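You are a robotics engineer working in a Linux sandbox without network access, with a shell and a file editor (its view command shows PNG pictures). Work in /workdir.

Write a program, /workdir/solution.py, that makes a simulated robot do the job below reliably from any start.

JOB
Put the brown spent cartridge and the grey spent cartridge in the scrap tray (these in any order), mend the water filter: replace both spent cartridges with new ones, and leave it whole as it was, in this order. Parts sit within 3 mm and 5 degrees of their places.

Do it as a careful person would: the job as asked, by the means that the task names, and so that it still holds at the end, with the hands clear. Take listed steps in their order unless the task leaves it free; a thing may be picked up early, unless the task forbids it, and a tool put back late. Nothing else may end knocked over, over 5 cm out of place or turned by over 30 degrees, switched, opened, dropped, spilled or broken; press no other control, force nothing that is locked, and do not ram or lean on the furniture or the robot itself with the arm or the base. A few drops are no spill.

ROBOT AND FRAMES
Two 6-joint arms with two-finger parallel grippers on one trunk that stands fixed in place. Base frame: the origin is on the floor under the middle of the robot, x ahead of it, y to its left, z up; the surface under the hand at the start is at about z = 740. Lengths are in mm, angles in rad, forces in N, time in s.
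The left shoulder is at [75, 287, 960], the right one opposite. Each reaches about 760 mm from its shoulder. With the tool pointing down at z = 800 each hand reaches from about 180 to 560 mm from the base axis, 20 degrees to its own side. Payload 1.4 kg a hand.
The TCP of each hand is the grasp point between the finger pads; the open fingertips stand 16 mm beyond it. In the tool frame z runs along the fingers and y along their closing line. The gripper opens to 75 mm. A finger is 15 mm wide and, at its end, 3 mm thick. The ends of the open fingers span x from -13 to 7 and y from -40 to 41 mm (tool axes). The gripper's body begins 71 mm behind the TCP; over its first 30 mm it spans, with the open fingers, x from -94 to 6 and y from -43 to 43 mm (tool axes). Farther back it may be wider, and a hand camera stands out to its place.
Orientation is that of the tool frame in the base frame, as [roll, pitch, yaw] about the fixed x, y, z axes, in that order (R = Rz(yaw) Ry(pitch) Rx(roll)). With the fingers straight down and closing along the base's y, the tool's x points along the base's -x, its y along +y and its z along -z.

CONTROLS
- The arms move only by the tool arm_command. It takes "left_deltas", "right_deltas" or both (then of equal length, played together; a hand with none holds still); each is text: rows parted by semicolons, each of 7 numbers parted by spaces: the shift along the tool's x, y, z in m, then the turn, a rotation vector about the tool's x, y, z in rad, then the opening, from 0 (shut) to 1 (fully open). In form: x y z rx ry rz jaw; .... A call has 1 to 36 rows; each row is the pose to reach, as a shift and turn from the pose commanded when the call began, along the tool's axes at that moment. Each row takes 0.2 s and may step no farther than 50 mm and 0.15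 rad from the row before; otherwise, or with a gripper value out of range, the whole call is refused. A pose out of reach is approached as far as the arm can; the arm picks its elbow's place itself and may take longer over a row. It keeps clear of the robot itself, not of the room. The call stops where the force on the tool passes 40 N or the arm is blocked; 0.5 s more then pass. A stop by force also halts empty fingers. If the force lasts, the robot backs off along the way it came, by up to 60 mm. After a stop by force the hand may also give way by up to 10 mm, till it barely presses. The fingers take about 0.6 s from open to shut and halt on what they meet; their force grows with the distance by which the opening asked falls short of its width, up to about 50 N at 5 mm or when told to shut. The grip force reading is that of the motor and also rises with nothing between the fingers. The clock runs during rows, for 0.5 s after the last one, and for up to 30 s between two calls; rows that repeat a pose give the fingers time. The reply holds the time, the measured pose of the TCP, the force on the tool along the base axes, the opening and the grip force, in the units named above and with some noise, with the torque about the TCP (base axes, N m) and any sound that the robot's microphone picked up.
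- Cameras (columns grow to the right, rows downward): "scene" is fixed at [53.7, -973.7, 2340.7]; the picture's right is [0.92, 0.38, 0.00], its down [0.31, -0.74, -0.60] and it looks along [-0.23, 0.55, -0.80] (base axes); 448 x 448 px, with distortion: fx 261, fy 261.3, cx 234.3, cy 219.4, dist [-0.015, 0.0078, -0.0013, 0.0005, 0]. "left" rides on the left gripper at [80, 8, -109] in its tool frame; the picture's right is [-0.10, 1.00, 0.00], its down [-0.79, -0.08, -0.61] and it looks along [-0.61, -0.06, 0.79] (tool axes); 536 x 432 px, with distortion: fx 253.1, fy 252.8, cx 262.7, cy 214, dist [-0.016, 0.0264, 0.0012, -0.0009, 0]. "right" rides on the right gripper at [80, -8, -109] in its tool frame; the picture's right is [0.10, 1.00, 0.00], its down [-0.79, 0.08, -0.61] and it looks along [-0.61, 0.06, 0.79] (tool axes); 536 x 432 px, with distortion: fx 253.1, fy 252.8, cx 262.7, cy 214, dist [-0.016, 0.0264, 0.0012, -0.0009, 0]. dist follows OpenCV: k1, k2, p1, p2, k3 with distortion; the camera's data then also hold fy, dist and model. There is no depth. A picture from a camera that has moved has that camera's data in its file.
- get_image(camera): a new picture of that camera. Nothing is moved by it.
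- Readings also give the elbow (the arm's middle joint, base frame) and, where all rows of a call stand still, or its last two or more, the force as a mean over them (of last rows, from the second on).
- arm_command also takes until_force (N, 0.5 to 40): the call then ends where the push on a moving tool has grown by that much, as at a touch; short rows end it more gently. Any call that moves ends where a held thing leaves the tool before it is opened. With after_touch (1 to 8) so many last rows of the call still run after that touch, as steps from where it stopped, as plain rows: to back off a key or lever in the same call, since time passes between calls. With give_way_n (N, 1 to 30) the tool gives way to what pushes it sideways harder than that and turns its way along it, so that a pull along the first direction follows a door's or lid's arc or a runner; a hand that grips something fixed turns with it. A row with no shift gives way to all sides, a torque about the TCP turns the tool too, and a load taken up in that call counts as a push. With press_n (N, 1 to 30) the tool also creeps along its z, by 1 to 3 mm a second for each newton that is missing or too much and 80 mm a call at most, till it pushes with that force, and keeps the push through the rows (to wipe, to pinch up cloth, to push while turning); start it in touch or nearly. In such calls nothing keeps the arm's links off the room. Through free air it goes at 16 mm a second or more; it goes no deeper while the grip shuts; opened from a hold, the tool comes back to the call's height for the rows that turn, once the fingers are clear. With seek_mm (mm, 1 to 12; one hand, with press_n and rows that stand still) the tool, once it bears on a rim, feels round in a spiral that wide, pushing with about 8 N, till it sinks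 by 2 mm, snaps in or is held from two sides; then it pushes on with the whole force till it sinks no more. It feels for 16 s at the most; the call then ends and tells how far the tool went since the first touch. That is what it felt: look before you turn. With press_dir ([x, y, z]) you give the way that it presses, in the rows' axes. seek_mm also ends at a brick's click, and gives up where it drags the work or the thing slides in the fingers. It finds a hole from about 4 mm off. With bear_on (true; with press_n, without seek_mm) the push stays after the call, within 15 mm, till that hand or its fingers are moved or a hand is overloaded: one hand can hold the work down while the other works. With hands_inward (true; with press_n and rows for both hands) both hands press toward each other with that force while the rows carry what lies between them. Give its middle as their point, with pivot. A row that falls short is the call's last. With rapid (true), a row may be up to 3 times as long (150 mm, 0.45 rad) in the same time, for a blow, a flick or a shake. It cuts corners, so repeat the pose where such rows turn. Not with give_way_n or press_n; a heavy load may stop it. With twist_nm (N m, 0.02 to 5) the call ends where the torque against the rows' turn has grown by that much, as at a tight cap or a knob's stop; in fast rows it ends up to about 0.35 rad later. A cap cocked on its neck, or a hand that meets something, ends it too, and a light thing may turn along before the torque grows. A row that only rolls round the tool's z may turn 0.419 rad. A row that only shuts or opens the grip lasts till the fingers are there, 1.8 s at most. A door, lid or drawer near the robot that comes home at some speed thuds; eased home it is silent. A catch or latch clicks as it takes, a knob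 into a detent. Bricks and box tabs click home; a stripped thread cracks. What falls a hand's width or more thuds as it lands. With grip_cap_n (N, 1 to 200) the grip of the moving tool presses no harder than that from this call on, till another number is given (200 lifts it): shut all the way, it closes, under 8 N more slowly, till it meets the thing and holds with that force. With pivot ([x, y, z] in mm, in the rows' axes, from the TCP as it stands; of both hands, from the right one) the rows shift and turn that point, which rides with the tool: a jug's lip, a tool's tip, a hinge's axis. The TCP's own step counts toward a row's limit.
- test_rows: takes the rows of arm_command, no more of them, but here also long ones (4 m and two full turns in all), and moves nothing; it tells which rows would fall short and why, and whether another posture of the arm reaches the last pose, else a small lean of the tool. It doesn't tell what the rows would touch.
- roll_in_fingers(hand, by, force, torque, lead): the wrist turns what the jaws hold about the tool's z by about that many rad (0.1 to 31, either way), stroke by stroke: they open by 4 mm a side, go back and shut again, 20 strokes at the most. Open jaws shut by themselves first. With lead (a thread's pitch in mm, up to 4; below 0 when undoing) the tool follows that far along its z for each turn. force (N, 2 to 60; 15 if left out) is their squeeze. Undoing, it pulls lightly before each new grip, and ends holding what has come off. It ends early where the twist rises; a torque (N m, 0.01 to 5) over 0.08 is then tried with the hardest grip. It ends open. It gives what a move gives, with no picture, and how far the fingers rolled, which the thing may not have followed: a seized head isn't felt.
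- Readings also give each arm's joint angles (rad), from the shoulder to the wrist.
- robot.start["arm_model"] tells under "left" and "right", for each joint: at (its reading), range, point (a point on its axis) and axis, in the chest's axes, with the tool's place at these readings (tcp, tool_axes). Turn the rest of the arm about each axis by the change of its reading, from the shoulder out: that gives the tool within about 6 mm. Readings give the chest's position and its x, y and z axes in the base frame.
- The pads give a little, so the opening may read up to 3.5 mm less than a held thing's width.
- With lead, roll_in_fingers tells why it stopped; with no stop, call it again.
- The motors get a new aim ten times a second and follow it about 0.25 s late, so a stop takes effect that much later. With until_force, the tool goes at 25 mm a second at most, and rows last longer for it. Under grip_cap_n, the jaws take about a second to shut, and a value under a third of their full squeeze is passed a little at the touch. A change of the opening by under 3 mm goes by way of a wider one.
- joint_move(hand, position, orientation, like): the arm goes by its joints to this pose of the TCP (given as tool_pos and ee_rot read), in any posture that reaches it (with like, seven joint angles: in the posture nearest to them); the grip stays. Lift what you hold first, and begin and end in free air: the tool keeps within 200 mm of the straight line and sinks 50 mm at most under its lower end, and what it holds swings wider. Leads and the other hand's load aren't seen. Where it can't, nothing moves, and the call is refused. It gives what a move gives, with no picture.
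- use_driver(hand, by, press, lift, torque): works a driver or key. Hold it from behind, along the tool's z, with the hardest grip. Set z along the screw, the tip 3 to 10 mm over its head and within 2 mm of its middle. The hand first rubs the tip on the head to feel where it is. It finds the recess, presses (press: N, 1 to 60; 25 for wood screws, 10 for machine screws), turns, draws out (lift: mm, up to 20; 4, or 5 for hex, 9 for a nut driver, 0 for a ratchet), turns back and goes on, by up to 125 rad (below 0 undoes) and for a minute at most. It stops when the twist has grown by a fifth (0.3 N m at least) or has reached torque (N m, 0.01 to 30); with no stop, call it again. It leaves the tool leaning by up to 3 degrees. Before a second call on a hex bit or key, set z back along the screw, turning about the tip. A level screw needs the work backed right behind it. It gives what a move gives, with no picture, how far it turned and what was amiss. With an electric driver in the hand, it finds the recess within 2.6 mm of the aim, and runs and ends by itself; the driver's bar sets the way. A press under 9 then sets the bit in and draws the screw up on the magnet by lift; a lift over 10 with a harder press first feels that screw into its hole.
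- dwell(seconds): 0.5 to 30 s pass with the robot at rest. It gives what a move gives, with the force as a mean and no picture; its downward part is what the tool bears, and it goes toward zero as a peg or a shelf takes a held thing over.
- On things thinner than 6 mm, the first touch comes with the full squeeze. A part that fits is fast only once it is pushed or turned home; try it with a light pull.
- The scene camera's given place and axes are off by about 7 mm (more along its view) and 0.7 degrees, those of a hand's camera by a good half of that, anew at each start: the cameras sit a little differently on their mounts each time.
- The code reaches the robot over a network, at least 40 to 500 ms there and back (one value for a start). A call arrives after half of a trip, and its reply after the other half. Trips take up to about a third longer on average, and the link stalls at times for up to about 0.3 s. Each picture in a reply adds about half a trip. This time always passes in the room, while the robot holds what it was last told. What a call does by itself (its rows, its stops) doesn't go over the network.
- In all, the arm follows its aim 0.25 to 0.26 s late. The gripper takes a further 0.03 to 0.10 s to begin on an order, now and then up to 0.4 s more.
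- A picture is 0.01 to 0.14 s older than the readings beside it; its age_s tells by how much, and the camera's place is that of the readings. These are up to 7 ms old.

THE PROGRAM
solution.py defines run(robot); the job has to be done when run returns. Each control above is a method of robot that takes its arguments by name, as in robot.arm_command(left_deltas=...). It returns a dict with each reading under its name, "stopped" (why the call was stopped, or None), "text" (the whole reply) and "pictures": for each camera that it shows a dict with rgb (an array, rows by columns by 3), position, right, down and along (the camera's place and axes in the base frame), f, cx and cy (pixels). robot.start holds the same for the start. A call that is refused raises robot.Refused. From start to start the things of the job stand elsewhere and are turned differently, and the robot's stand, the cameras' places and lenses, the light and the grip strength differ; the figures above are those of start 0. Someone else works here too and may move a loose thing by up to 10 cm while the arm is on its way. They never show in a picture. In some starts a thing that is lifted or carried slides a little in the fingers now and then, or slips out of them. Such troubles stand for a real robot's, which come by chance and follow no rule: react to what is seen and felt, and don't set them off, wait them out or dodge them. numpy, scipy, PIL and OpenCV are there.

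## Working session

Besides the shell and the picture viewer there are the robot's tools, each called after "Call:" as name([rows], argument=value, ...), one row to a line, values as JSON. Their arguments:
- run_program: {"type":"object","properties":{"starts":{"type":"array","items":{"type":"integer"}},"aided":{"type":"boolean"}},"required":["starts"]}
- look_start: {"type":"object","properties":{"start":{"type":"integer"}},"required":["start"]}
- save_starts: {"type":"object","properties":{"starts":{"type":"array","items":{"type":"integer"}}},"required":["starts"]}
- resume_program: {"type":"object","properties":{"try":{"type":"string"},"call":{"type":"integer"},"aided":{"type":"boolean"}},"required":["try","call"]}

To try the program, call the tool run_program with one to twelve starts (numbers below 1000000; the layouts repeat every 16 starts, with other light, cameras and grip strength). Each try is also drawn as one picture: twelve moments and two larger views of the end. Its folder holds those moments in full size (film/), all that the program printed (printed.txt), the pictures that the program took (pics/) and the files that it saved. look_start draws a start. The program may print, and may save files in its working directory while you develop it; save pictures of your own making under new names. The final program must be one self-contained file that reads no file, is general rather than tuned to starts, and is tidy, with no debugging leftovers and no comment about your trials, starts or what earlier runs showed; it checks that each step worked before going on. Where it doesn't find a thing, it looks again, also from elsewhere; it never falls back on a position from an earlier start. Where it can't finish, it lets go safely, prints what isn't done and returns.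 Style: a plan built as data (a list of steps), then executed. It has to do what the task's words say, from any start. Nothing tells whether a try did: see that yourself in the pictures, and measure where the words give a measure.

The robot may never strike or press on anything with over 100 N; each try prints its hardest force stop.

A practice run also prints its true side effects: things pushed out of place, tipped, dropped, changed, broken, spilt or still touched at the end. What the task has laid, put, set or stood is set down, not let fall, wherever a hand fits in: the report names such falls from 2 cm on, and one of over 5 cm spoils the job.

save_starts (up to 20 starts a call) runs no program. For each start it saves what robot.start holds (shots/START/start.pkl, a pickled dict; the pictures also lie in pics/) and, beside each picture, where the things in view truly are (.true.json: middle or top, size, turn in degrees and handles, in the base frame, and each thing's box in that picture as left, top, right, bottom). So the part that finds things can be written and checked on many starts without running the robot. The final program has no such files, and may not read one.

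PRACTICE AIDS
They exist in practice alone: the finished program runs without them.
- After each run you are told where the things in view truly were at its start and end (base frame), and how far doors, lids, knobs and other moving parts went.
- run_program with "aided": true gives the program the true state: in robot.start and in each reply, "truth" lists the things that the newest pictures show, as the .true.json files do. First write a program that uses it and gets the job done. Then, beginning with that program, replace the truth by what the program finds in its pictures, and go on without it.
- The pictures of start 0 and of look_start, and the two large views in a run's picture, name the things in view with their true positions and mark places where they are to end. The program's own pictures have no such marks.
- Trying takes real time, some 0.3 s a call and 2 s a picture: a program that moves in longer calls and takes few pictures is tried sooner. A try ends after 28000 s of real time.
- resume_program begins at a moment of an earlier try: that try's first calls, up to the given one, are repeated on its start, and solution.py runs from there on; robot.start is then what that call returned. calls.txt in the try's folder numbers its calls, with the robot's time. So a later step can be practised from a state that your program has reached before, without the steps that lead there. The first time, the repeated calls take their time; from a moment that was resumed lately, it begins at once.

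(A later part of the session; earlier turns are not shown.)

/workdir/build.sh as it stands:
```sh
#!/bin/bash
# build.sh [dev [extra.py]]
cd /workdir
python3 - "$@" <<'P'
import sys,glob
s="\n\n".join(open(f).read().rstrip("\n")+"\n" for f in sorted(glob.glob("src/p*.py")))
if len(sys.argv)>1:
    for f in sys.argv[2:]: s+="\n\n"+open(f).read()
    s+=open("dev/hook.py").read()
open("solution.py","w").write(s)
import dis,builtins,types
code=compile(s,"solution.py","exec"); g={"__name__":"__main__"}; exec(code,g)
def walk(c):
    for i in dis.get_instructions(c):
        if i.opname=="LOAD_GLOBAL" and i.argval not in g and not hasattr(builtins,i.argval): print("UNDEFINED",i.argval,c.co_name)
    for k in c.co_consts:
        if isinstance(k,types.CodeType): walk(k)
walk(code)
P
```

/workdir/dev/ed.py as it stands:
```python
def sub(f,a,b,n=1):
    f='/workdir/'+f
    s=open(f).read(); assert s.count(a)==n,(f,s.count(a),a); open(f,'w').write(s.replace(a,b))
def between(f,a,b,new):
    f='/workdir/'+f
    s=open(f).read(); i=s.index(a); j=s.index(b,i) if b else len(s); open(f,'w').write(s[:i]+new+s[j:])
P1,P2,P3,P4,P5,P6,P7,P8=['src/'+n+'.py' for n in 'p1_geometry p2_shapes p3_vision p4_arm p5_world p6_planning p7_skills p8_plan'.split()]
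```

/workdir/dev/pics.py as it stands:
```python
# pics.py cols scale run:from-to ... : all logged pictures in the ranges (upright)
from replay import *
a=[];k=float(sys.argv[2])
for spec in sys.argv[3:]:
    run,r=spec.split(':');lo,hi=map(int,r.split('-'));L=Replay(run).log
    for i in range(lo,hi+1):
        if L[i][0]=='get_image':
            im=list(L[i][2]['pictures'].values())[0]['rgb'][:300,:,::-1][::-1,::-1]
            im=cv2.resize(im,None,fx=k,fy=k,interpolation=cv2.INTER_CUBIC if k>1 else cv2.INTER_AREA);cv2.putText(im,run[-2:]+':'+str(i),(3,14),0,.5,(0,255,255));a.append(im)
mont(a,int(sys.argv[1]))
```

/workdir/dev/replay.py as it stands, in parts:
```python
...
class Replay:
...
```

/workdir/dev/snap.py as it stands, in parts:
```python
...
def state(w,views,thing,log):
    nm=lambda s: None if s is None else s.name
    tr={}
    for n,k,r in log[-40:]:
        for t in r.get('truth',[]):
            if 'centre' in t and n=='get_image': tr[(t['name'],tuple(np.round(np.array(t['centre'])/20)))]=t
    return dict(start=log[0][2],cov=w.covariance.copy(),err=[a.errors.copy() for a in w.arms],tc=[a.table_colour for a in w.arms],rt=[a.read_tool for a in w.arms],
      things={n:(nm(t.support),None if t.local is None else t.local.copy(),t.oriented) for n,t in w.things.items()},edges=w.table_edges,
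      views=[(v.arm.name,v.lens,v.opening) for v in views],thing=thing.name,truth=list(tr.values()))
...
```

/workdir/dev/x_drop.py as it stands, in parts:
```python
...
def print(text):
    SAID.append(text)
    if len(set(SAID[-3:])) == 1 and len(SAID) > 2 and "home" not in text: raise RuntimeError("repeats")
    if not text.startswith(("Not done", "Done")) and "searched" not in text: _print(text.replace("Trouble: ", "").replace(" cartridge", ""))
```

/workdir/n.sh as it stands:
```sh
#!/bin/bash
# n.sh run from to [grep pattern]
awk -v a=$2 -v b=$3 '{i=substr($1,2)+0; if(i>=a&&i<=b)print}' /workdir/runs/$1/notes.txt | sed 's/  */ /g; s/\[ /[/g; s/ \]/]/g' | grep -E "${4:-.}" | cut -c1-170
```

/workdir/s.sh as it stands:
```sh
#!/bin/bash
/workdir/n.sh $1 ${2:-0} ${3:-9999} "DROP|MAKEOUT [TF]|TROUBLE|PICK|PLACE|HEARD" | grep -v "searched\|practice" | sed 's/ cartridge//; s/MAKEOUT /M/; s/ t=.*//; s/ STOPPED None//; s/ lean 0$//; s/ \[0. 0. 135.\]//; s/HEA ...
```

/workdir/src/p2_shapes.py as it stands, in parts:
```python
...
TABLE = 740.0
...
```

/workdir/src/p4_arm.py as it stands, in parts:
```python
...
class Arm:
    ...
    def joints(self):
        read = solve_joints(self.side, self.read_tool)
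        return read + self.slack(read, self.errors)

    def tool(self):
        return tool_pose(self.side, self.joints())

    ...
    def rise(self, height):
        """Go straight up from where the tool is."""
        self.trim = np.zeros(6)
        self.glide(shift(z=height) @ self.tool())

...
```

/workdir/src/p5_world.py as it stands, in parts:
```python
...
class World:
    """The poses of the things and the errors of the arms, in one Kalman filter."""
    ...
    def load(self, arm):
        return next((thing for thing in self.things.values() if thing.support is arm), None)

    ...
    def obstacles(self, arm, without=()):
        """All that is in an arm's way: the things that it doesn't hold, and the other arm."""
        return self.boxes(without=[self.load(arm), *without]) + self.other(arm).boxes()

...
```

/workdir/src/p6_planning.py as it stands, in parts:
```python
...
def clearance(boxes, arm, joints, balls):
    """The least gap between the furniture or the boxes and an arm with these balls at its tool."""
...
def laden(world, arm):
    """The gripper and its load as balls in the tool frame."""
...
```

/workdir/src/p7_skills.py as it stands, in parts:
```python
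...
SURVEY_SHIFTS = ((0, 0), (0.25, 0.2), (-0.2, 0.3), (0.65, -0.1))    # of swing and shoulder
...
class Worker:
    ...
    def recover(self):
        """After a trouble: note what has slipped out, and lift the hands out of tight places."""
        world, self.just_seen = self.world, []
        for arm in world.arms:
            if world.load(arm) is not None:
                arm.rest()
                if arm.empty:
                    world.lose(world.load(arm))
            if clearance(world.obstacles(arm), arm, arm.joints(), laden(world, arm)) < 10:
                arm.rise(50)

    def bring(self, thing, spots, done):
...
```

Call:
run_program(starts=[41,43,32], aided=true)

```text
start 41: the program ran to its end; ended at 460 s after 221 calls; force stops 0; side effects: none; picture: runs/037_start41/film.png
truly, at the start (base frame, mm): spent cartridge middle [448.0, -120.0, 828.0], turned -59.0 degrees; scrap tray top [378.0, 223.0, 744.0], turned -45.0 degrees; spent cartridge middle [494.0, -198.0, 828.0], turned -59.0 degrees; filter jug middle [480.0, -168.0, 811.0], turned -59.0 degrees; new cartridge middle [527.0, 53.0, 783.0], turned 146.0 degrees; new cartridge middle [600.0, -67.0, 783.0], turned 137.0 degrees; jug lid middle [467.0, -146.0, 894.0], turned -59.0 degrees; scrap tray middle [378.0, 223.0, 755.0], turned -45.0 degrees
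truly, at the end (base frame, mm): spent cartridge middle [436.0, 237.0, 787.0], turned -102.0 degrees; scrap tray top [378.0, 223.0, 744.0], turned -45.0 degrees; spent cartridge middle [370.0, 164.0, 787.0], turned 121.0 degrees; filter jug middle [481.0, -168.0, 811.0], turned -59.0 degrees; new cartridge middle [449.0, -121.0, 828.0], turned -60.0 degrees; new cartridge middle [495.0, -199.0, 828.0], turned -59.0 degrees; jug lid middle [468.0, -147.0, 894.0], turned -59.0 degrees; scrap tray middle [378.0, 223.0, 755.0], turned -45.0 degrees
Done: take the lid off
Done: scrap the front spent cartridge
Done: scrap the rear spent cartridge
Done: seat a new cartridge in the front socket
Done: seat a new cartridge in the rear socket
Done: click the lid on

start 43: the program ran to its end; ended at 410 s after 190 calls; force stops 0; side effects: none; picture: runs/037_start43/film.png
truly, at the start (base frame, mm): scrap tray top [308.0, 364.0, 744.0], turned -45.0 degrees; spent cartridge middle [423.0, -20.0, 828.0], turned -52.0 degrees; filter jug middle [405.0, 8.0, 811.0], turned -52.0 degrees; new cartridge middle [649.0, -81.0, 783.0], turned -72.0 degrees; new cartridge middle [583.0, 86.0, 783.0], turned -109.0 degrees; jug lid middle [390.0, 27.0, 894.0], turned -52.0 degrees; scrap tray middle [308.0, 364.0, 755.0], turned -45.0 degrees
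truly, at the end (base frame, mm): spent cartridge middle [369.0, 379.0, 787.0], turned -90.0 degrees; spent cartridge middle [291.0, 307.0, 787.0], turned -76.0 degrees; filter jug middle [405.0, 7.0, 811.0], turned -52.0 degrees; jug lid middle [390.0, 27.0, 894.0], turned -52.0 degrees; scrap tray middle [308.0, 364.0, 755.0], turned -45.0 degrees
Done: take the lid off
Done: scrap the front spent cartridge
Done: scrap the rear spent cartridge
Done: seat a new cartridge in the front socket
Done: seat a new cartridge in the rear socket
Done: click the lid on

start 32: the program ran to its end; ended at 383 s after 210 calls; force stops 0; side effects: none; picture: runs/037_start32/film.png
truly, at the start (base frame, mm): scrap tray top [308.0, 293.0, 744.0], turned -45.0 degrees; filter jug middle [438.0, -61.0, 811.0], turned -69.0 degrees; new cartridge middle [732.0, -81.0, 783.0], turned -53.0 degrees; new cartridge middle [617.0, 26.0, 783.0], turned -83.0 degrees; jug lid middle [430.0, -38.0, 894.0], turned -69.0 degrees; scrap tray middle [308.0, 293.0, 755.0], turned -45.0 degrees
truly, at the end (base frame, mm): spent cartridge middle [367.0, 306.0, 787.0], turned -90.0 degrees; spent cartridge middle [294.0, 230.0, 787.0], turned -30.0 degrees; filter jug middle [439.0, -61.0, 811.0], turned -69.0 degrees; jug lid middle [430.0, -38.0, 894.0], turned -69.0 degrees; scrap tray middle [308.0, 293.0, 755.0], turned -45.0 degrees
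Done: take the lid off
Done: scrap the front spent cartridge
Done: scrap the rear spent cartridge
Done: seat a new cartridge in the front socket
Done: seat a new cartridge in the rear socket
Done: click the lid on
```

```bash
cd /workdir; cat > solution.py <<'E'
def run(robot):
    print(robot.start.get("stopped"), robot.start.get("left_gripper_width"), robot.start.get("left_tool_pos"))
    for i in range(3):
        r = robot.get_image(camera="left" if i != 1 else "scene")
        print([(t["centre"], t["yaw"], t["tilt"]) for t in r["truth"] if "new" in t["name"] and "centre" in t])
        robot.dwell(seconds=2)
E
```

```text
(no output)
```

Call:
resume_program(try="036_start41", call=106, aided=true)

```text
start 41: the program ran to its end; ended at 232 s after 6 calls; force stops 0; side effects: none; picture: runs/038_start41/film.png
truly, at the start (base frame, mm): spent cartridge middle [448.0, -120.0, 828.0], turned -59.0 degrees; scrap tray top [378.0, 223.0, 744.0], turned -45.0 degrees; spent cartridge middle [494.0, -198.0, 828.0], turned -59.0 degrees; filter jug middle [480.0, -168.0, 811.0], turned -59.0 degrees; new cartridge middle [527.0, 53.0, 783.0], turned 146.0 degrees; new cartridge middle [600.0, -67.0, 783.0], turned 137.0 degrees; jug lid middle [467.0, -146.0, 894.0], turned -59.0 degrees; scrap tray middle [378.0, 223.0, 755.0], turned -45.0 degrees
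truly, at the end (base frame, mm): spent cartridge middle [437.0, 236.0, 787.0], turned -105.0 degrees; scrap tray top [378.0, 223.0, 744.0], turned -45.0 degrees; spent cartridge middle [369.0, 166.0, 787.0], turned 120.0 degrees; filter jug middle [479.0, -168.0, 811.0], turned -59.0 degrees; new cartridge middle [227.0, 578.0, 766.0], turned 174.0 degrees; new cartridge middle [600.0, -67.0, 783.0], turned 137.0 degrees; jug lid middle [299.0, 51.0, 758.0], turned 136.0 degrees; scrap tray middle [378.0, 223.0, 755.0], turned -45.0 degrees
stopped in row 6 (left hand): the held thing left the tool; the commanded pose is now the measured one 0.0 [285.2, 449.5, 841.1]
[([227.0, 578.0, 766.0], 174.0, 85), ([600.0, -67.0, 783.0], 137.0, 0)]
[([227.0, 578.0, 766.0], 174.0, 85), ([600.0, -67.0, 783.0], 137.0, 0)]
[([227.0, 578.0, 766.0], 174.0, 85), ([600.0, -67.0, 783.0], 137.0, 0)]
```

```bash
cd /workdir/dev; cat replay.py | head -50; cat > /tmp/e.py <<'E'
from ed import *
sub(P7,"""            if clearance(world.obstacles(arm), arm, arm.joints(), laden(world, arm)) < 10:
                arm.rise(50)
""","""            gap = clearance(world.obstacles(arm), arm, arm.joints(), laden(world, arm))
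            if gap < 10 or arm.tool()[2, 3] < TABLE + 130:
                arm.rise(50)
""")
E
PYTHONPATH=. python3 /tmp/e.py
```

```text
"""replay a logged try offline: from replay import *; G=build(); rb=Replay('010_start1')"""
import glob,pickle,sys,numpy as np,cv2
def build(*extra,echo=True):
    G={'REPLAY':True,'ECHO':echo,'__name__':'__main__'}
    for f in sorted(glob.glob('/workdir/src/p*.py'))+list(extra)+['/workdir/dev/hook.py']:
        exec(compile(open(f).read(),f,'exec'),G)
    return G
class End(BaseException): pass
class Replay:
    class Refused(Exception): pass
    def __init__(s,run,stop=None):
        s.log=pickle.load(open(glob.glob(f'/workdir/runs/{run}/log.pkl')[0],'rb'));s.start=s.log[0][2];s.i=0;s.stop=stop or len(s.log)-1
    def __getattr__(s,name):
        def call(**k):
            s.i+=1
            if s.i>s.stop: raise End()
            if s.log[s.i][0]!=name: print('DIVERGED',s.i,name);raise End()
            return s.log[s.i][2]
        return call
def draw(G,world,view,k=1,things=None):
    im=cv2.resize(view.rgb.astype(np.uint8)[...,::-1],None,fx=k,fy=k,interpolation=cv2.INTER_CUBIC)
    for t in things or world.known():
        P=np.linalg.inv(view.camera())@t.pose();p=world.tracer(view,t)(P)[0]
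        for u in view.project(G['apply'](P,p)): cv2.circle(im,tuple(((u+.5)*k*4-2).astype(int)),3,(0,255,0),-1,shift=2)
    return np.ascontiguousarray(im[::-1,::-1])
def mont(a,cols,f='/workdir/dev/m.png'):
    a=list(a)
    while len(a)%cols: a.append(a[0]*0)
    cv2.imwrite(f,np.vstack([np.hstack(a[i:i+cols]) for i in range(0,len(a),cols)]))
def plan(G,world,views):
    M=G['MAP_POINTS'];a=[];
    for v in views:
        m=(v.from_above(v.open_mask(),740)>.99)&G['in_sight'](v.camera()[:3,3],M+[0,0,745],world.boxes()+G['TRUNK']);c=np.dstack([v.from_above(c,740) for c in cv2.split(v.rgb)[::-1]]);c[~m]=np.nan;a.append(c)
    import warnings;warnings.simplefilter('ignore')
    im=np.nan_to_num(np.nanmedian(a,0)).astype(np.uint8)
    im[abs(G['distance_to'](world.boxes()+G['TRUNK'],M+[0,0,765]))<3]=(0,0,255)
    if world.table_edges is not None: im[abs(world.inland(M[...,:2]))<3]=(0,255,0)
    return np.ascontiguousarray(im[::-1,::-1])
```

```bash
cd /workdir/dev; cat > mk_resume.py <<'E'
"""mk_resume.py RUN CALL [nsteps] -> x_resume.py: state of the worker at that call, for resume_program"""
from replay import *
import io,contextlib,base64
run,stop=sys.argv[1],int(sys.argv[2]); nsteps=int(sys.argv[3]) if len(sys.argv)>3 else 9
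G={'REPLAY':True,'ECHO':False,'__name__':'__main__'};exec(compile(open(f'/workdir/runs/{run}/solution.py').read(),'s','exec'),G)
out=io.StringIO();S={}
class R(Replay):
    def __getattr__(s,name):
        f=Replay.__getattr__(s,name)
        def call(**k):
            if s.i==s.stop:
                w=G['LAST']['worker'].world
                S.update(cov=w.covariance.copy(),edges=w.table_edges,done=sum(l.startswith('Done') for l in G.get('SAID') or out.getvalue().split('\n')),
                  arms=[{k:np.copy(getattr(a,k)) if k=='errors' else getattr(a,k) for k in ('errors','table_colour','given_mount','aimed_tool','aimed_opening','read_tool','opening')} for a in w.arms],
                  things={n:dict(support=t.support and t.support.name,**{k:getattr(t,k,None) for k in ('local','oriented','home','refusals','lost_at')}) for n,t in w.things.items()})
            return f(**k)
        return call
rb=R(run,stop)
with contextlib.redirect_stdout(out):
    try: G['run'](rb)
    except End: pass
st={k:v for k,v in rb.start.items() if k.endswith(('tool_pos','ee_rot','width'))};st['pictures']={n:{k:v for k,v in p.items() if k!='rgb'} for n,p in rb.start['pictures'].items()};S['start']=st
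open('x_resume.py','w').write(f'''import base64, pickle, types, zlib
S = pickle.loads(zlib.decompress(base64.b64decode("{base64.b64encode(__import__("zlib").compress(pickle.dumps(S))).decode()}")))
def _init(self, robot):
    w = self.world = World(types.SimpleNamespace(start=S["start"]))
    self.parked, self.just_seen, self.troubled, self.survey_shifts = set(), [], True, cycle(SURVEY_SHIFTS)
    w.covariance, w.table_edges = S["cov"], S["edges"]
    by = {{a.name: a for a in w.arms}}; by.update(w.things); by[None] = None
    for a, d in zip(w.arms, S["arms"]): a.__dict__.update(d, robot=robot)
    for n, d in S["things"].items(): w.things[n].__dict__.update(d, support=by[d["support"]])
Worker.__init__, Worker.get_ready, Worker.find_everything = _init, lambda s: 0, lambda s: 0
_plan = build_plan
def build_plan(): return _plan()[S["done"]:S["done"] + {nsteps}]
''');print('done',S['done'])
E
python3 mk_resume.py 036_start41 106 1; cd ..; ./build.sh dev dev/x_resume.py
```

```text
done 3
```

Call:
resume_program(try="036_start41", call=106, aided=true)

```text
start 41: the program ran to its end; ended at 298 s after 40 calls; force stops 0; side effects: none; picture: runs/039_start41/film.png
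truly, at the start (base frame, mm): spent cartridge middle [448.0, -120.0, 828.0], turned -59.0 degrees; scrap tray top [378.0, 223.0, 744.0], turned -45.0 degrees; spent cartridge middle [494.0, -198.0, 828.0], turned -59.0 degrees; filter jug middle [480.0, -168.0, 811.0], turned -59.0 degrees; new cartridge middle [527.0, 53.0, 783.0], turned 146.0 degrees; new cartridge middle [600.0, -67.0, 783.0], turned 137.0 degrees; jug lid middle [467.0, -146.0, 894.0], turned -59.0 degrees; scrap tray middle [378.0, 223.0, 755.0], turned -45.0 degrees
truly, at the end (base frame, mm): spent cartridge middle [437.0, 236.0, 787.0], turned -105.0 degrees; scrap tray top [378.0, 223.0, 744.0], turned -45.0 degrees; spent cartridge middle [369.0, 166.0, 787.0], turned 120.0 degrees; filter jug middle [479.0, -168.0, 811.0], turned -59.0 degrees; new cartridge middle [448.0, -120.0, 828.0], turned -59.0 degrees; new cartridge middle [600.0, -67.0, 783.0], turned 137.0 degrees; jug lid middle [299.0, 51.0, 758.0], turned 136.0 degrees; scrap tray middle [378.0, 223.0, 755.0], turned -45.0 degrees
Done: seat a new cartridge in the front socket
```

```bash
cd /workdir; ./s.sh 039_start41; ./n.sh 039_start41 0 14 "glide|first new" | cut -c1-140; head -5 runs/039_start41/calls.txt; python3 - <<'E'
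import pickle
L=pickle.load(open('runs/039_start41/log.pkl','rb'))
print(L[0][2].get('stopped'),L[0][2].get('left_gripper_width'),L[0][2].get('t'))
E
```

```text
[2] v L first new None [300. 450. 740.];[10] ^ L first new w12 t40 h180;[22] v L first new jug [-32.5 0. 45.];
[2] glide l [300.8 452.8 892.5] miss [-2.3 -2.3 -6.2] [-0.5 0.6 0.1] F [-0.7 -0.5 -3.4] w 11.3
[2] PLACE left first new cartridge None [300. 450. 740.] lean 0
[5] see l 88/96 d200 x0 o1 first new c [302.5 448.8 831.8] 112.6 lean 0.2 | err [11.5 -4.2 2.8] -1.4 tilt 0
[6] glide l [300.4 452.1 841.9] miss [-0.7 -0.3 -1.6] [-0.1 0.1 0.] F [-0.3 -0.2 0.1] w 11.3
[7] glide l [300.4 452.1 825.9] miss [-1. -0.1 6.5] [0. 0.1 0.1] F [-0.4 0.8 6.8] w 11.3
[9] glide l [299.5 452.4 868.] miss [-2. -1.9 -4.2] [-0.3 0.5 0.1] F [0. 1.1 -0.4] w 41.3
[10] see l 109/112 d226 x3 o1 first new c [300.8 447.5 783.5] 113.7 lean 0.0 | err [11.8 -3.5 0.5] -0.3 tilt 0
[10] PICK left first new cartridge w12 tilt 40 head 180 t=237.4
[13] see l 112/117 d222 x3 o1 first new c [300.7 448.2 783.7] 113.2 lean 0.1 | err [11.7 -2.8 0.7] -0.8 tilt 0
[14] glide l [299.5 443.5 848.3] miss [0.1 -2.8 0.1] [-0.3 -0. 0.4] F [-0.1 1. 1.3] w 41.3
1 4.4 s arm_command
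2 6.8 s arm_command
3 8.5 s arm_command
4 10.5 s arm_command
5 10.7 s get_image
None 11.3 222.8
```

```bash
cd /workdir; sed -i 's/^SEED, LID_EARLY = .*/SEED, LID_EARLY = 2, False/' dev/x_drop.py; ./build.sh dev dev/x_drop.py
```

```text
(no output)
```

Call:
run_program(starts=[41,13,14,15,16,27], aided=true)

```text
start 41: the program ran to its end; ended at 1314 s after 569 calls; force stops 0; side effects: none; picture: runs/040_start41/film.png
truly, at the start (base frame, mm): spent cartridge middle [448.0, -120.0, 828.0], turned -59.0 degrees; scrap tray top [378.0, 223.0, 744.0], turned -45.0 degrees; spent cartridge middle [494.0, -198.0, 828.0], turned -59.0 degrees; filter jug middle [480.0, -168.0, 811.0], turned -59.0 degrees; new cartridge middle [527.0, 53.0, 783.0], turned 146.0 degrees; new cartridge middle [600.0, -67.0, 783.0], turned 137.0 degrees; jug lid middle [467.0, -146.0, 894.0], turned -59.0 degrees; scrap tray middle [378.0, 223.0, 755.0], turned -45.0 degrees
truly, at the end (base frame, mm): spent cartridge middle [431.0, 238.0, 787.0], turned -107.0 degrees; scrap tray top [375.0, 227.0, 744.0], turned -45.0 degrees; spent cartridge middle [368.0, 164.0, 787.0], turned 130.0 degrees; filter jug middle [480.0, -168.0, 811.0], turned -59.0 degrees; new cartridge middle [449.0, -121.0, 828.0], turned -59.0 degrees; new cartridge middle [495.0, -198.0, 828.0], turned -59.0 degrees; jug lid middle [467.0, -147.0, 894.0], turned -59.0 degrees; scrap tray middle [375.0, 227.0, 755.0], turned -45.0 degrees
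practice drop
the rear spent is nowhere to be seen
practice drop
practice drop
stopped in row 8 (left hand): the held thing left the tool; the commanded pose is now the measured one
the right arm has no clear way
practice drop

start 13: the program ran to its end; ended at 847 s after 439 calls; force stops 0; side effects: wf spent was dropped, not set down; wf lid was dropped, not set down; wf new was dropped, not set down; picture: runs/040_start13/film.png
truly, at the start (base frame, mm): scrap tray top [308.0, 293.0, 744.0], turned -45.0 degrees; filter jug middle [412.0, -32.0, 811.0], turned -19.0 degrees; new cartridge middle [464.0, 173.0, 783.0], turned 33.0 degrees; new cartridge middle [714.0, -30.0, 783.0], turned -120.0 degrees; jug lid middle [389.0, -23.0, 894.0], turned -19.0 degrees; scrap tray middle [308.0, 293.0, 755.0], turned -45.0 degrees; leaflet middle [657.0, 269.0, 873.0], turned -43.0 degrees
truly, at the end (base frame, mm): spent cartridge middle [365.0, 305.0, 787.0], turned -90.0 degrees; spent cartridge middle [292.0, 234.0, 787.0], turned -120.0 degrees; filter jug middle [413.0, -32.0, 811.0], turned -19.0 degrees; new cartridge middle [359.0, -16.0, 828.0], turned -19.0 degrees; new cartridge middle [443.0, -46.0, 828.0], turned -20.0 degrees; jug lid middle [389.0, -24.0, 894.0], turned -19.0 degrees; scrap tray middle [308.0, 293.0, 755.0], turned -45.0 degrees
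practice drop
practice drop
practice drop
practice drop

start 14: the program ran to its end; ended at 1389 s after 611 calls; force stops 0; side effects: wf new on the floor; picture: runs/040_start14/film.png
truly, at the start (base frame, mm): spent cartridge middle [414.0, -40.0, 828.0], turned -61.0 degrees; scrap tray top [308.0, 293.0, 744.0], turned -45.0 degrees; spent cartridge middle [458.0, -118.0, 828.0], turned -61.0 degrees; filter jug middle [444.0, -88.0, 811.0], turned -61.0 degrees; new cartridge middle [253.0, 59.0, 783.0], turned 163.0 degrees; new cartridge middle [698.0, -163.0, 783.0], turned -2.0 degrees; jug lid middle [432.0, -67.0, 894.0], turned -61.0 degrees; scrap tray middle [308.0, 293.0, 755.0], turned -45.0 degrees
truly, at the end (base frame, mm): spent cartridge middle [367.0, 304.0, 787.0], turned -90.0 degrees; spent cartridge middle [299.0, 236.0, 787.0], turned 60.0 degrees; filter jug middle [444.0, -88.0, 811.0], turned -61.0 degrees; new cartridge middle [413.0, -40.0, 828.0], turned -61.0 degrees; new cartridge middle [774.0, -324.0, 26.0], turned 157.0 degrees; jug lid middle [513.0, 117.0, 758.0], turned -46.0 degrees; scrap tray middle [308.0, 293.0, 755.0], turned -45.0 degrees
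stopped in row 14 (left hand): the held thing left the tool; the commanded pose is now the measured one
practice drop
practice drop
stopped in row 8 (left hand): the held thing left the tool; the commanded pose is now the measured one
the first new has moved
practice drop
the fingers missed the second new
the fingers missed the second new
the second new is nowhere to be seen
the second new is nowhere to be seen
RuntimeError: repeats

start 15: the program ran to its end; ended at 785 s after 257 calls; force stops 0; side effects: none; picture: runs/040_start15/film.png
truly, at the start (base frame, mm): spent cartridge middle [401.0, -52.0, 828.0], turned -52.0 degrees; scrap tray top [308.0, 293.0, 744.0], turned -45.0 degrees; spent cartridge middle [456.0, -124.0, 828.0], turned -52.0 degrees; filter jug middle [438.0, -96.0, 811.0], turned -52.0 degrees; new cartridge middle [280.0, 74.0, 783.0], turned -110.0 degrees; new cartridge middle [620.0, -61.0, 783.0], turned 42.0 degrees; jug lid middle [423.0, -76.0, 894.0], turned -52.0 degrees; scrap tray middle [308.0, 293.0, 755.0], turned -45.0 degrees
truly, at the end (base frame, mm): spent cartridge middle [364.0, 307.0, 787.0], turned -90.0 degrees; scrap tray top [307.0, 294.0, 744.0], turned -45.0 degrees; spent cartridge middle [297.0, 137.0, 767.0], turned -159.0 degrees; filter jug middle [438.0, -96.0, 811.0], turned -52.0 degrees; new cartridge middle [238.0, 110.0, 783.0], turned -96.0 degrees; new cartridge middle [620.0, -61.0, 783.0], turned 42.0 degrees; jug lid middle [482.0, 124.0, 758.0], turned -45.0 degrees; scrap tray middle [307.0, 294.0, 755.0], turned -45.0 degrees
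practice drop
the rear spent is nowhere to be seen
the rear spent is nowhere to be seen
RuntimeError: repeats

start 16: the program ran to its end; ended at 746 s after 336 calls; force stops 0; side effects: none; picture: runs/040_start16/film.png
truly, at the start (base frame, mm): scrap tray top [308.0, 294.0, 744.0], turned -45.0 degrees; filter jug middle [438.0, -61.0, 811.0], turned -69.0 degrees; new cartridge middle [732.0, -81.0, 783.0], turned -53.0 degrees; new cartridge middle [617.0, 26.0, 783.0], turned -83.0 degrees; jug lid middle [430.0, -38.0, 894.0], turned -69.0 degrees; scrap tray middle [308.0, 294.0, 755.0], turned -45.0 degrees; leaflet middle [655.0, 307.0, 873.0], turned -53.0 degrees
truly, at the end (base frame, mm): spent cartridge middle [363.0, 306.0, 787.0], turned -90.0 degrees; scrap tray top [307.0, 294.0, 744.0], turned -45.0 degrees; spent cartridge middle [268.0, 302.0, 787.0], turned -29.0 degrees; filter jug middle [438.0, -61.0, 811.0], turned -69.0 degrees; new cartridge middle [542.0, -22.0, 766.0], turned -65.0 degrees; new cartridge middle [415.0, -9.0, 828.0], turned -68.0 degrees; jug lid middle [250.0, 580.0, 758.0], turned 46.0 degrees; scrap tray middle [307.0, 294.0, 755.0], turned -45.0 degrees
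practice drop
practice drop
practice drop
no hand can take the second new there
no hand can take the second new there
RuntimeError: repeats

start 27: the program ran to its end; ended at 451 s after 203 calls; force stops 0; side effects: none; picture: runs/040_start27/film.png
truly, at the start (base frame, mm): spent cartridge middle [368.0, 51.0, 828.0], turned -52.0 degrees; scrap tray top [308.0, 364.0, 744.0], turned -45.0 degrees; spent cartridge middle [423.0, -20.0, 828.0], turned -52.0 degrees; filter jug middle [405.0, 8.0, 811.0], turned -52.0 degrees; new cartridge middle [649.0, -81.0, 783.0], turned -72.0 degrees; new cartridge middle [583.0, 86.0, 783.0], turned -109.0 degrees; jug lid middle [390.0, 27.0, 894.0], turned -52.0 degrees; scrap tray middle [308.0, 364.0, 755.0], turned -45.0 degrees
truly, at the end (base frame, mm): spent cartridge middle [368.0, 375.0, 787.0], turned -90.0 degrees; spent cartridge middle [294.0, 305.0, 787.0], turned -90.0 degrees; filter jug middle [404.0, 8.0, 811.0], turned -53.0 degrees; new cartridge middle [554.0, -34.0, 769.0], turned -113.0 degrees; new cartridge middle [583.0, 86.0, 783.0], turned -109.0 degrees; jug lid middle [226.0, 605.0, 758.0], turned 46.0 degrees; scrap tray middle [308.0, 364.0, 755.0], turned -45.0 degrees
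practice drop
stopped in row 4 (right hand): the held thing left the tool; the commanded pose is now the measured one
no hand can take the first new there
no hand can take the first new there
RuntimeError: repeats
```

```bash
cd /workdir; for s in 41 14 15 16 27; do echo "== $s"; ./s.sh 040_start$s; done
```

```text
== 41
[27] ^ R lid w18 t10 h-0;[37] pop;[38] v R lid None [300. 50. 740.];[47] ^ L front spent w12 t40 h180;[64] v L front spent tray [-35. -52. 4.];[75] ^ R rear spent w12 t30 h-0;[85] v R rear spent tray [-35. 52. 4.];[86] DROP [436. 57.8 936.];[87] thud;[128] MFalse;[137] MFalse;[147] MFalse;[156] MFalse;[156] TROUBLE the rear spent is nowhere to be seen;[192] MTrue;[194] ^ L rear spent w12 t10 h-0;[206] v L rear spent tray [-35. 52. 4.];[215] ^ L first new w12 t20 h-0;[225] v L first new None [250. 425. 740.];[226] DROP [482.9 94.5 914.8];[227] thud;[268] MTrue;[270] ^ L first new w34 t50 h-107;[284] v L first new None [275. 475. 740.];[292] ^ L first new w12 t40 h180;[302] v L first new jug [-32.5 0. 45.];[319] ^ L second new w12 t50 h-0;[329] v L second new None [450. 100. 740.];[330] DROP [452.6 105.8 865.6];[371] MTrue;[373] ^ L second new w52 t120 h-49;[384] None STOPPED stopped in row 8 (left hand): the held thing ;[384] TROUBLE stopped in row 8 (left hand): the held thing L the;[425] MTrue;[427] ^ L second new w52 t45 h-54;[438] v L second new None [450. 50. 740.];[445] ^ R second new w32 t20 h-90;[457] v R second new jug [57.5 0. 45.];[476] ^ R lid w18 t20 h-0;[486] v R lid jug;[486] TROUBLE the R arm has no clear way;[487] DROP [294.1 45.6 816.1];[532] MTrue;[534] ^ R lid w18 t10 h-0;[544] v R lid jug;[564] snap;
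== 14
[27] ^ L lid w18 t30 h180;[40] pop;[41] v L lid None [500. 125. 740.];[42] thud STOPPED stopped in row 14 (left hand): the held thing ;[42] TROUBLE stopped in row 14 (left hand): the held thing L the;[82] MTrue;[84] ^ L front spent w12 t30 h180;[94] v L front spent tray [-35. -52. 4.];[105] ^ R rear spent w32 t30 h-90;[116] v R rear spent tray [-35. 52. 4.];[117] DROP [422.1 -5.7 1022.4];[118] thud;[152] MTrue;[154] ^ R rear spent w12 t40 h180;[166] v R rear spent tray [-35. 52. 4.];[178] ^ L first new w34 t30 h-107;[189] v L first new jug [-32.5 0. 45.];[190] DROP [408.2 -30.6 985.2];[226] MTrue;[228] ^ R first new w32 t60 h-90;[242] v R first new None [300. 100. 740.];[251] ^ L first new w12 t30 h180;[261] None STOPPED stopped in row 8 (left hand): the held thing ;[261] TROUBLE stopped in row 8 (left hand): the held thing L the;[301] MTrue;[303] ^ L first new w12 t30 h180;[306] TROUBLE the first new has moved;[308] ^ L first new w12 t20 h180;[317] v L first new jug [-32.5 0. 45.];[335] ^ R second new w20 t50 h-163;[352] v R second new None [600. -300. 740.];[353] DROP [662.2 -196.1 893.9];[396] MTrue;[398] ^ R second new w12 t30 h180;[415] TROUBLE the fingers missed the second new;[453] MTrue;[455] ^ R second new w12 t30 h180;[471] thud, thud;[472] TROUBLE the fingers missed the second new;[511] MFalse;[518] MFalse;[518] TROUBLE the second new is nowhere to be seen;[555] MFalse;[564] MFalse;[564] TROUBLE the second new is nowhere to be seen;[601] MFalse;[610] MFalse;[610] TROUBLE the second new is nowhere to be seen;
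== 15
[27] ^ L lid w18 t30 h180;[39] pop;[40] v L lid None [475. 125. 740.];[50] ^ L front spent w12 t30 h180;[61] v L front spent tray [-35. -52. 4.];[71] ^ R rear spent w12 t30 h180;[81] v R rear spent tray [-35. 52. 4.];[82] DROP [354.4 -16.7 1000.6];[83] thud;[117] MFalse;[126] MFalse;[135] MFalse;[144] MFalse;[144] TROUBLE the rear spent is nowhere to be seen;[174] MFalse;[182] MFalse;[191] MFalse;[199] MFalse;[199] TROUBLE the rear spent is nowhere to be seen;[229] MFalse;[237] MFalse;[247] MFalse;[256] MFalse;[256] TROUBLE the rear spent is nowhere to be seen;
== 16
[27] ^ L lid w18 t30 h180;[37] pop;[38] v L lid None [250. 575. 740.];[50] ^ L front spent w12 t20 h180;[62] v L front spent tray [-35. -52. 4.];[72] ^ R rear spent w32 t30 h-90;[82] v R rear spent tray [-35. 52. 4.];[83] DROP [397.8 31.5 1025.3];[84] thud;[119] MTrue;[121] ^ L rear spent w52 t60 h-44;[131] v L rear spent None [475. 150. 764.] lean 85;[138] ^ L rear spent w52 t50 h137;[148] v L rear spent tray [35. 18. 4.];[166] ^ L first new w12 t60 h180;[176] v L first new None [400. 500. 740.];[177] DROP [422.5 438.6 891.3];[217] MTrue;[219] ^ L first new w12 t20 h180;[229] v L first new jug [-32.5 0. 45.];[245] ^ R second new w32 t60 h-90;[257] v R second new None [575. -275. 740.];[258] DROP [695.5 -155.5 861.];[301] MFalse;[310] MFalse;[320] MFalse;[329] MTrue;[331] TROUBLE no hand can take the second new there;[333] TROUBLE no hand can take the second new there;[335] TROUBLE no hand can take the second new there;
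== 27
[27] ^ L lid w18 t10 h180;[37] pop;[38] v L lid None [225. 600. 740.];[47] ^ L front spent w12 t10 h180;[57] v L front spent tray [-35. -52. 4.];[67] ^ L rear spent w12 t30 h180;[78] v L rear spent tray [-35. 52. 4.];[79] DROP [389.7 26. 997.4];[113] MTrue;[115] ^ L rear spent w12 t30 h180;[124] v L rear spent tray [-35. 52. 4.];[142] ^ R first new w32 t20 h-90;[155] v R first new jug [-32.5 0. 45.];[156] None STOPPED stopped in row 4 (right hand): the held thing;[156] TROUBLE stopped in row 4 (right hand): the held thing L th;[196] MTrue;[198] TROUBLE no hand can take the first new there;[200] TROUBLE no hand can take the first new there;[202] TROUBLE no hand can take the first new there;
```

```bash
cd /workdir/dev; (python3 snap.py 040_start41 040_start15 040_start27 & python3 snap.py 040_start14 040_start16; wait) ; ls cases | grep 040 | tr '\n' ' '
```

```text
make_out_040_start14_152.pkl make_out_040_start14_226.pkl make_out_040_start14_301.pkl make_out_040_start14_396.pkl make_out_040_start14_453.pkl make_out_040_start14_511.pkl make_out_040_start14_518.pkl make_out_040_start14_555.pkl make_out_040_start14_564.pkl make_out_040_start14_601.pkl make_out_040_start14_610.pkl make_out_040_start14_82.pkl make_out_040_start15_117.pkl make_out_040_start15_126.pkl make_out_040_start15_135.pkl make_out_040_start15_144.pkl make_out_040_start15_174.pkl make_out_040_start15_182.pkl make_out_040_start15_191.pkl make_out_040_start15_199.pkl make_out_040_start15_229.pkl make_out_040_start15_237.pkl make_out_040_start15_247.pkl make_out_040_start15_256.pkl make_out_040_start16_119.pkl make_out_040_start16_217.pkl make_out_040_start16_301.pkl make_out_040_start16_310.pkl make_out_040_start16_320.pkl make_out_040_start16_329.pkl make_out_040_start27_113.pkl make_out_040_start27_196.pkl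 make_out_040_start41_128.pkl make_out_040_start41_137.pkl make_out_040_start41_147.pkl make_out_040_start41_156.pkl make_out_040_start41_192.pkl make_out_040_start41_268.pkl make_out_040_start41_371.pkl make_out_040_start41_425.pkl make_out_040_start41_532.pkl patches_040_start14_144.pkl patches_040_start14_216.pkl patches_040_start14_292.pkl patches_040_start14_388.pkl patches_040_start14_445.pkl patches_040_start14_502.pkl patches_040_start14_546.pkl patches_040_start14_593.pkl patches_040_start14_74.pkl patches_040_start15_109.pkl patches_040_start15_165.pkl patches_040_start15_221.pkl patches_040_start16_110.pkl patches_040_start16_209.pkl patches_040_start16_293.pkl patches_040_start27_104.pkl patches_040_start27_187.pkl patches_040_start41_120.pkl patches_040_start41_184.pkl patches_040_start41_260.pkl patches_040_start41_363.pkl patches_040_start41_415.pkl patches_040_start41_523.pkl 
```

```bash
cd /workdir/dev; sed -i "s/t.oriented) for n,t in w.things.items()},edges/t.oriented) for n,t in w.things.items()},edges/" snap.py; python3 t_case.py 'patches_040_start15*' 'patches_040_start16_293*' 'patches_040_start41_120*'; SHOW=1 python3 t_case.py 'make_out_040_start14_396*' 'make_out_040_start14_453*' 'make_out_040_start15*' 'make_out_040_start16_3*' 'make_out_040_start27_196*' 'make_out_040_start41_1[2-5]*'
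```

```text
patches_040_start15_109 rear spent  [297. 137. 767.] [494, 320, 366, 36, 191] 3s
patches_040_start15_165 rear spent  [297. 137. 767.] [320, 219, 412, 528, 468] 3s
patches_040_start15_221 rear spent  [297. 137. 767.] [654, 585, 330, 461, 391] 2s
patches_040_start16_293 second new  [542. -22. 766.] [325, 130, 197, 25] 3s
patches_040_start41_120 rear spent  [451.  73. 783.] [29, 439, 164, 263, 278] 3s
make_out_040_start14_396 second new  off 22 True [206, 203, 180, 69, 69] (85, -74.0) (array([-1.9,  7. , -2.9]), 84, -72, np.True_) 15s
make_out_040_start14_453 second new  off 27 True [193, 192, 116, 87, 86] (85, -77.0) (array([ 0.8,  6.3, -2.3]), 84, -75, np.True_) 16s
make_out_040_start15_144 rear spent  off 36 False [22, 15, 0, 0, 0] (85, -159.0) False 16s
make_out_040_start16_329 second new  off 26 True [234, 234, 134, 63, 32] (85, -65.0) (array([-6.4, -3.1,  0.4]), 84, -65, np.True_) 14s
make_out_040_start27_196 first new c off 33 True [168, 168, 90, 56, 40] (85, -113.0) (array([-16.4, -12.8,   0.5]), 86, -117, np.True_) 14s
make_out_040_start41_128 rear spent  off 30 False [0, 0, 0, 0, 0] (0, 174.0) False 15s
```

View /workdir/dev/m.png

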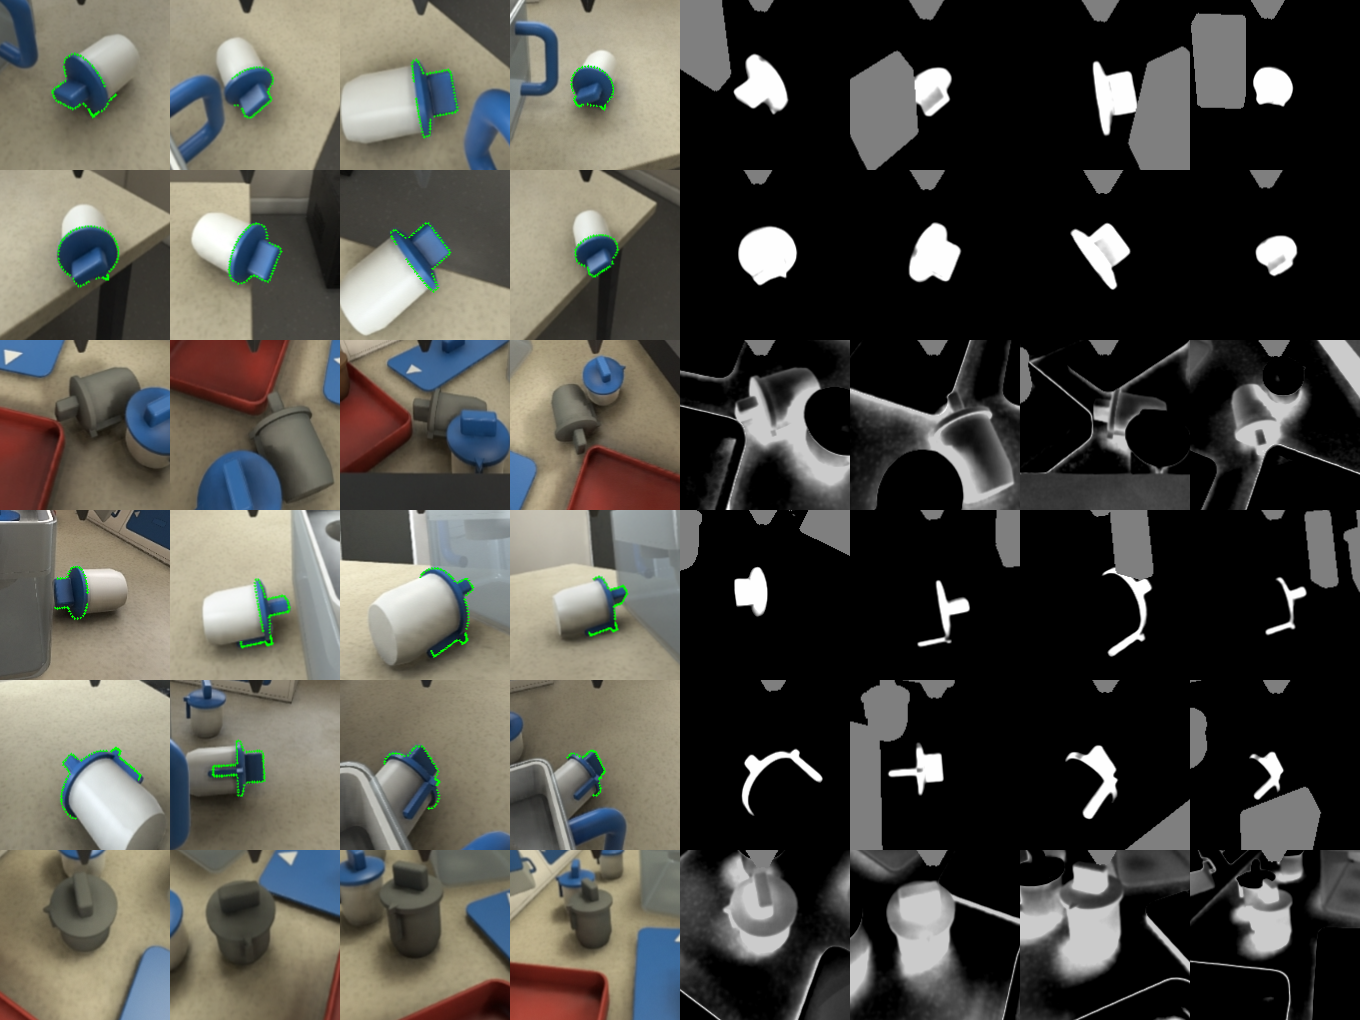

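```bash
cd /workdir; ./n.sh 040_start14 398 416 "glide|second new|best" | cut -c1-140;  ./n.sh 040_start14 455 473 "glide|second new|best" | cut -c1-140; python3 - <<'E'
import pickle
L=pickle.load(open('runs/040_start14/log.pkl','rb'))
print([(i,L[i][2].get('right_gripper_width')) for i in (412,413,414,469,470,471)])
print([i for i in range(398,416) if L[i][0]=='get_image'],[i for i in range(455,473) if L[i][0]=='get_image'])
E
cd dev; python3 pics.py 4 0.6 040_start14:399-416 040_start14:456-473
```

```text
[398] see r 66/68 d317 x0 o1 second new [558.7 -227.7 763.5] -72.1 lean 84.2 | err [-1.3 6.3 -2.5] 1.9 tilt 85
[398] best_hold 85.2 right 1
[398] best_hold 26.1 right 1886
[398] PICK right second new cartridge w12 tilt 30 head 180 t=877.8
[401] see r 97/100 d226 x4 o1 second new [558.5 -228.7 763.6] -72.2 lean 84.1 | err [-1.5 5.3 -2.4] 1.8 tilt 85
[402] glide r [519.2 -238.7 795.9] miss [4.4 5.9 5.2] [-0.1 -1.5 0.4] F [-0.8 0. 3.] w 41.1
[403] glide r [519.2 -238.7 795.9] miss [2.6 3.9 4.2] [0.4 -1.4 0.8] F [-0.2 1.1 2.8] w 41.1
[404] glide r [519.2 -238.7 795.9] miss [2.7 3.2 4.2] [0.5 -1.1 0.6] F [-0.4 0.6 1.7] w 41.0
[405] glide r [519.2 -238.7 795.9] miss [1.7 0.9 3.2] [0.6 -0.9 0.7] F [2.6 1.4 0.1] w 41.1
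[406] glide r [519.2 -238.7 795.9] miss [0.2 0.4 2.3] [0.3 -0.7 0.5] F [0.3 0.4 2.2] w 41.1
[407] see r NO second new [558.5 -228.7 763.6] -72.2 lean 84.1 | err [-4.5 5.3 -5.4] 4.8 tilt 101
[408] glide r [519.2 -238.7 771.9] miss [-2.7 -3. -5.7] [-0.4 1.3 -0.7] F [-1.4 -0.2 2.6] w 41.2
[409] glide r [519.2 -238.7 771.9] miss [-2.8 -1.9 -5.1] [-0.3 1.1 -0.6] F [0. 0.4 1.5] w 41.4
[410] glide r [519.2 -238.7 771.9] miss [-2.7 -2. -5.] [-0.3 1.1 -0.6] F [-1.4 0. 1.8] w 41.4
[411] glide r [519.2 -238.7 771.9] miss [-1.1 -0.6 -3.8] [-0.4 0.8 -0.4] F [-1.2 -1.1 0.9] w 41.4
[412] glide r [519.2 -238.7 771.9] miss [-0.5 -0.3 -1.7] [-0. 0.3 -0.] F [-0.8 -0.5 0.2] w 41.4
[415] glide r [519.7 -238.7 838.6] miss [1.4 3.8 -5.4] [-0. -0.2 0.2] F [2.8 -0.9 -2.6] w 41.1
[415] TROUBLE the fingers missed the second new cartridge
[416] glide r [521.1 -235. 883.2] miss [0.3 5. -7.1] [0.1 0.3 -0.1] F [-0.2 -0.3 -0.6] w 41.1
[416] LOCATE second new cartridge
[416] SEARCH second new cartridge
[455] see r 55/58 d319 x0 o1 second new [609.8 -406.6 763.7] -75.3 lean 84.0 | err [0.8 6.4 -2.3] 1.7 tilt 85
[455] best_hold 82.5 right 1
[455] best_hold 22.8 right 1888
[455] PICK right second new cartridge w12 tilt 30 head 180 t=994.6
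[458] see r 99/101 d225 x2 o1 second new [609.4 -407.2 763.3] -75.2 lean 83.9 | err [0.4 5.8 -2.7] 1.8 tilt 85
[459] glide r [569.6 -415. 795.9] miss [4.2 5.7 5.3] [0.2 -1. 0.6] F [-1.5 0.6 3.1] w 41.2
[460] glide r [569.6 -415. 795.9] miss [2.8 3.8 4.9] [0.4 -0.8 0.6] F [3.7 -1.9 0.3] w 41.2
[461] glide r [569.6 -415. 795.9] miss [1.4 2.3 3.5] [0.4 -0.8 0.7] F [-1.1 0.3 2.6] w 41.2
[462] glide r [569.6 -415. 795.9] miss [0. 0.6 2.5] [0.4 -0.5 0.5] F [0. -0.4 2.5] w 41.2
[463] glide r [569.6 -415. 795.9] miss [-0.9 0.4 1.4] [0.4 -0.2 0.5] F [-3.1 1.5 3.4] w 41.2
[464] see r NO second new [609.4 -407.2 763.3] -75.2 lean 83.9 | err [0.4 8.8 -5.7] 10.8 tilt 103
[465] glide r [569.6 -415. 771.9] miss [4.3 -1.4 22.9] [0.6 -2.8 1.5] F [-5.6 1.2 8.5] w 40.9
[466] glide r [569.6 -415. 771.9] miss [4.2 -1.4 22.1] [1. -3.1 1.7] F [-5.2 1.3 10.3] w 40.6
[467] glide r [569.6 -415. 771.9] miss [4.3 -1.1 21.9] [1.1 -3.2 1.7] F [-4.1 -1. 12.1] w 40.6
[468] glide r [569.6 -415. 771.9] miss [4.2 -0.6 21.6] [0.7 -3.7 1.9] F [-5.5 -0.1 10.9] w 40.5
[469] glide r [569.6 -415. 771.9] miss [3.9 -0.4 21.4] [0.7 -3.9 1.9] F [-3.4 -2.1 10.6] w 40.5
[472] glide r [556.2 -406.7 838.4] miss [0.6 5.1 -8.] [0.1 0.3 0.2] F [0.3 -0.3 -1.1] w 41.9
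[472] TROUBLE the fingers missed the second new cartridge
[473] glide r [556.8 -401.6 880.4] miss [0.7 5.6 -8.2] [0.3 0.2 0.2] F [-1.7 -0.2 -0.5] w 41.9
[473] LOCATE second new cartridge
[473] SEARCH second new cartridge
[(412, 41.4), (413, 0.0), (414, 41.1), (469, 40.5), (470, 0.1), (471, 41.9)]
[398, 401, 407] [455, 458, 464]
```

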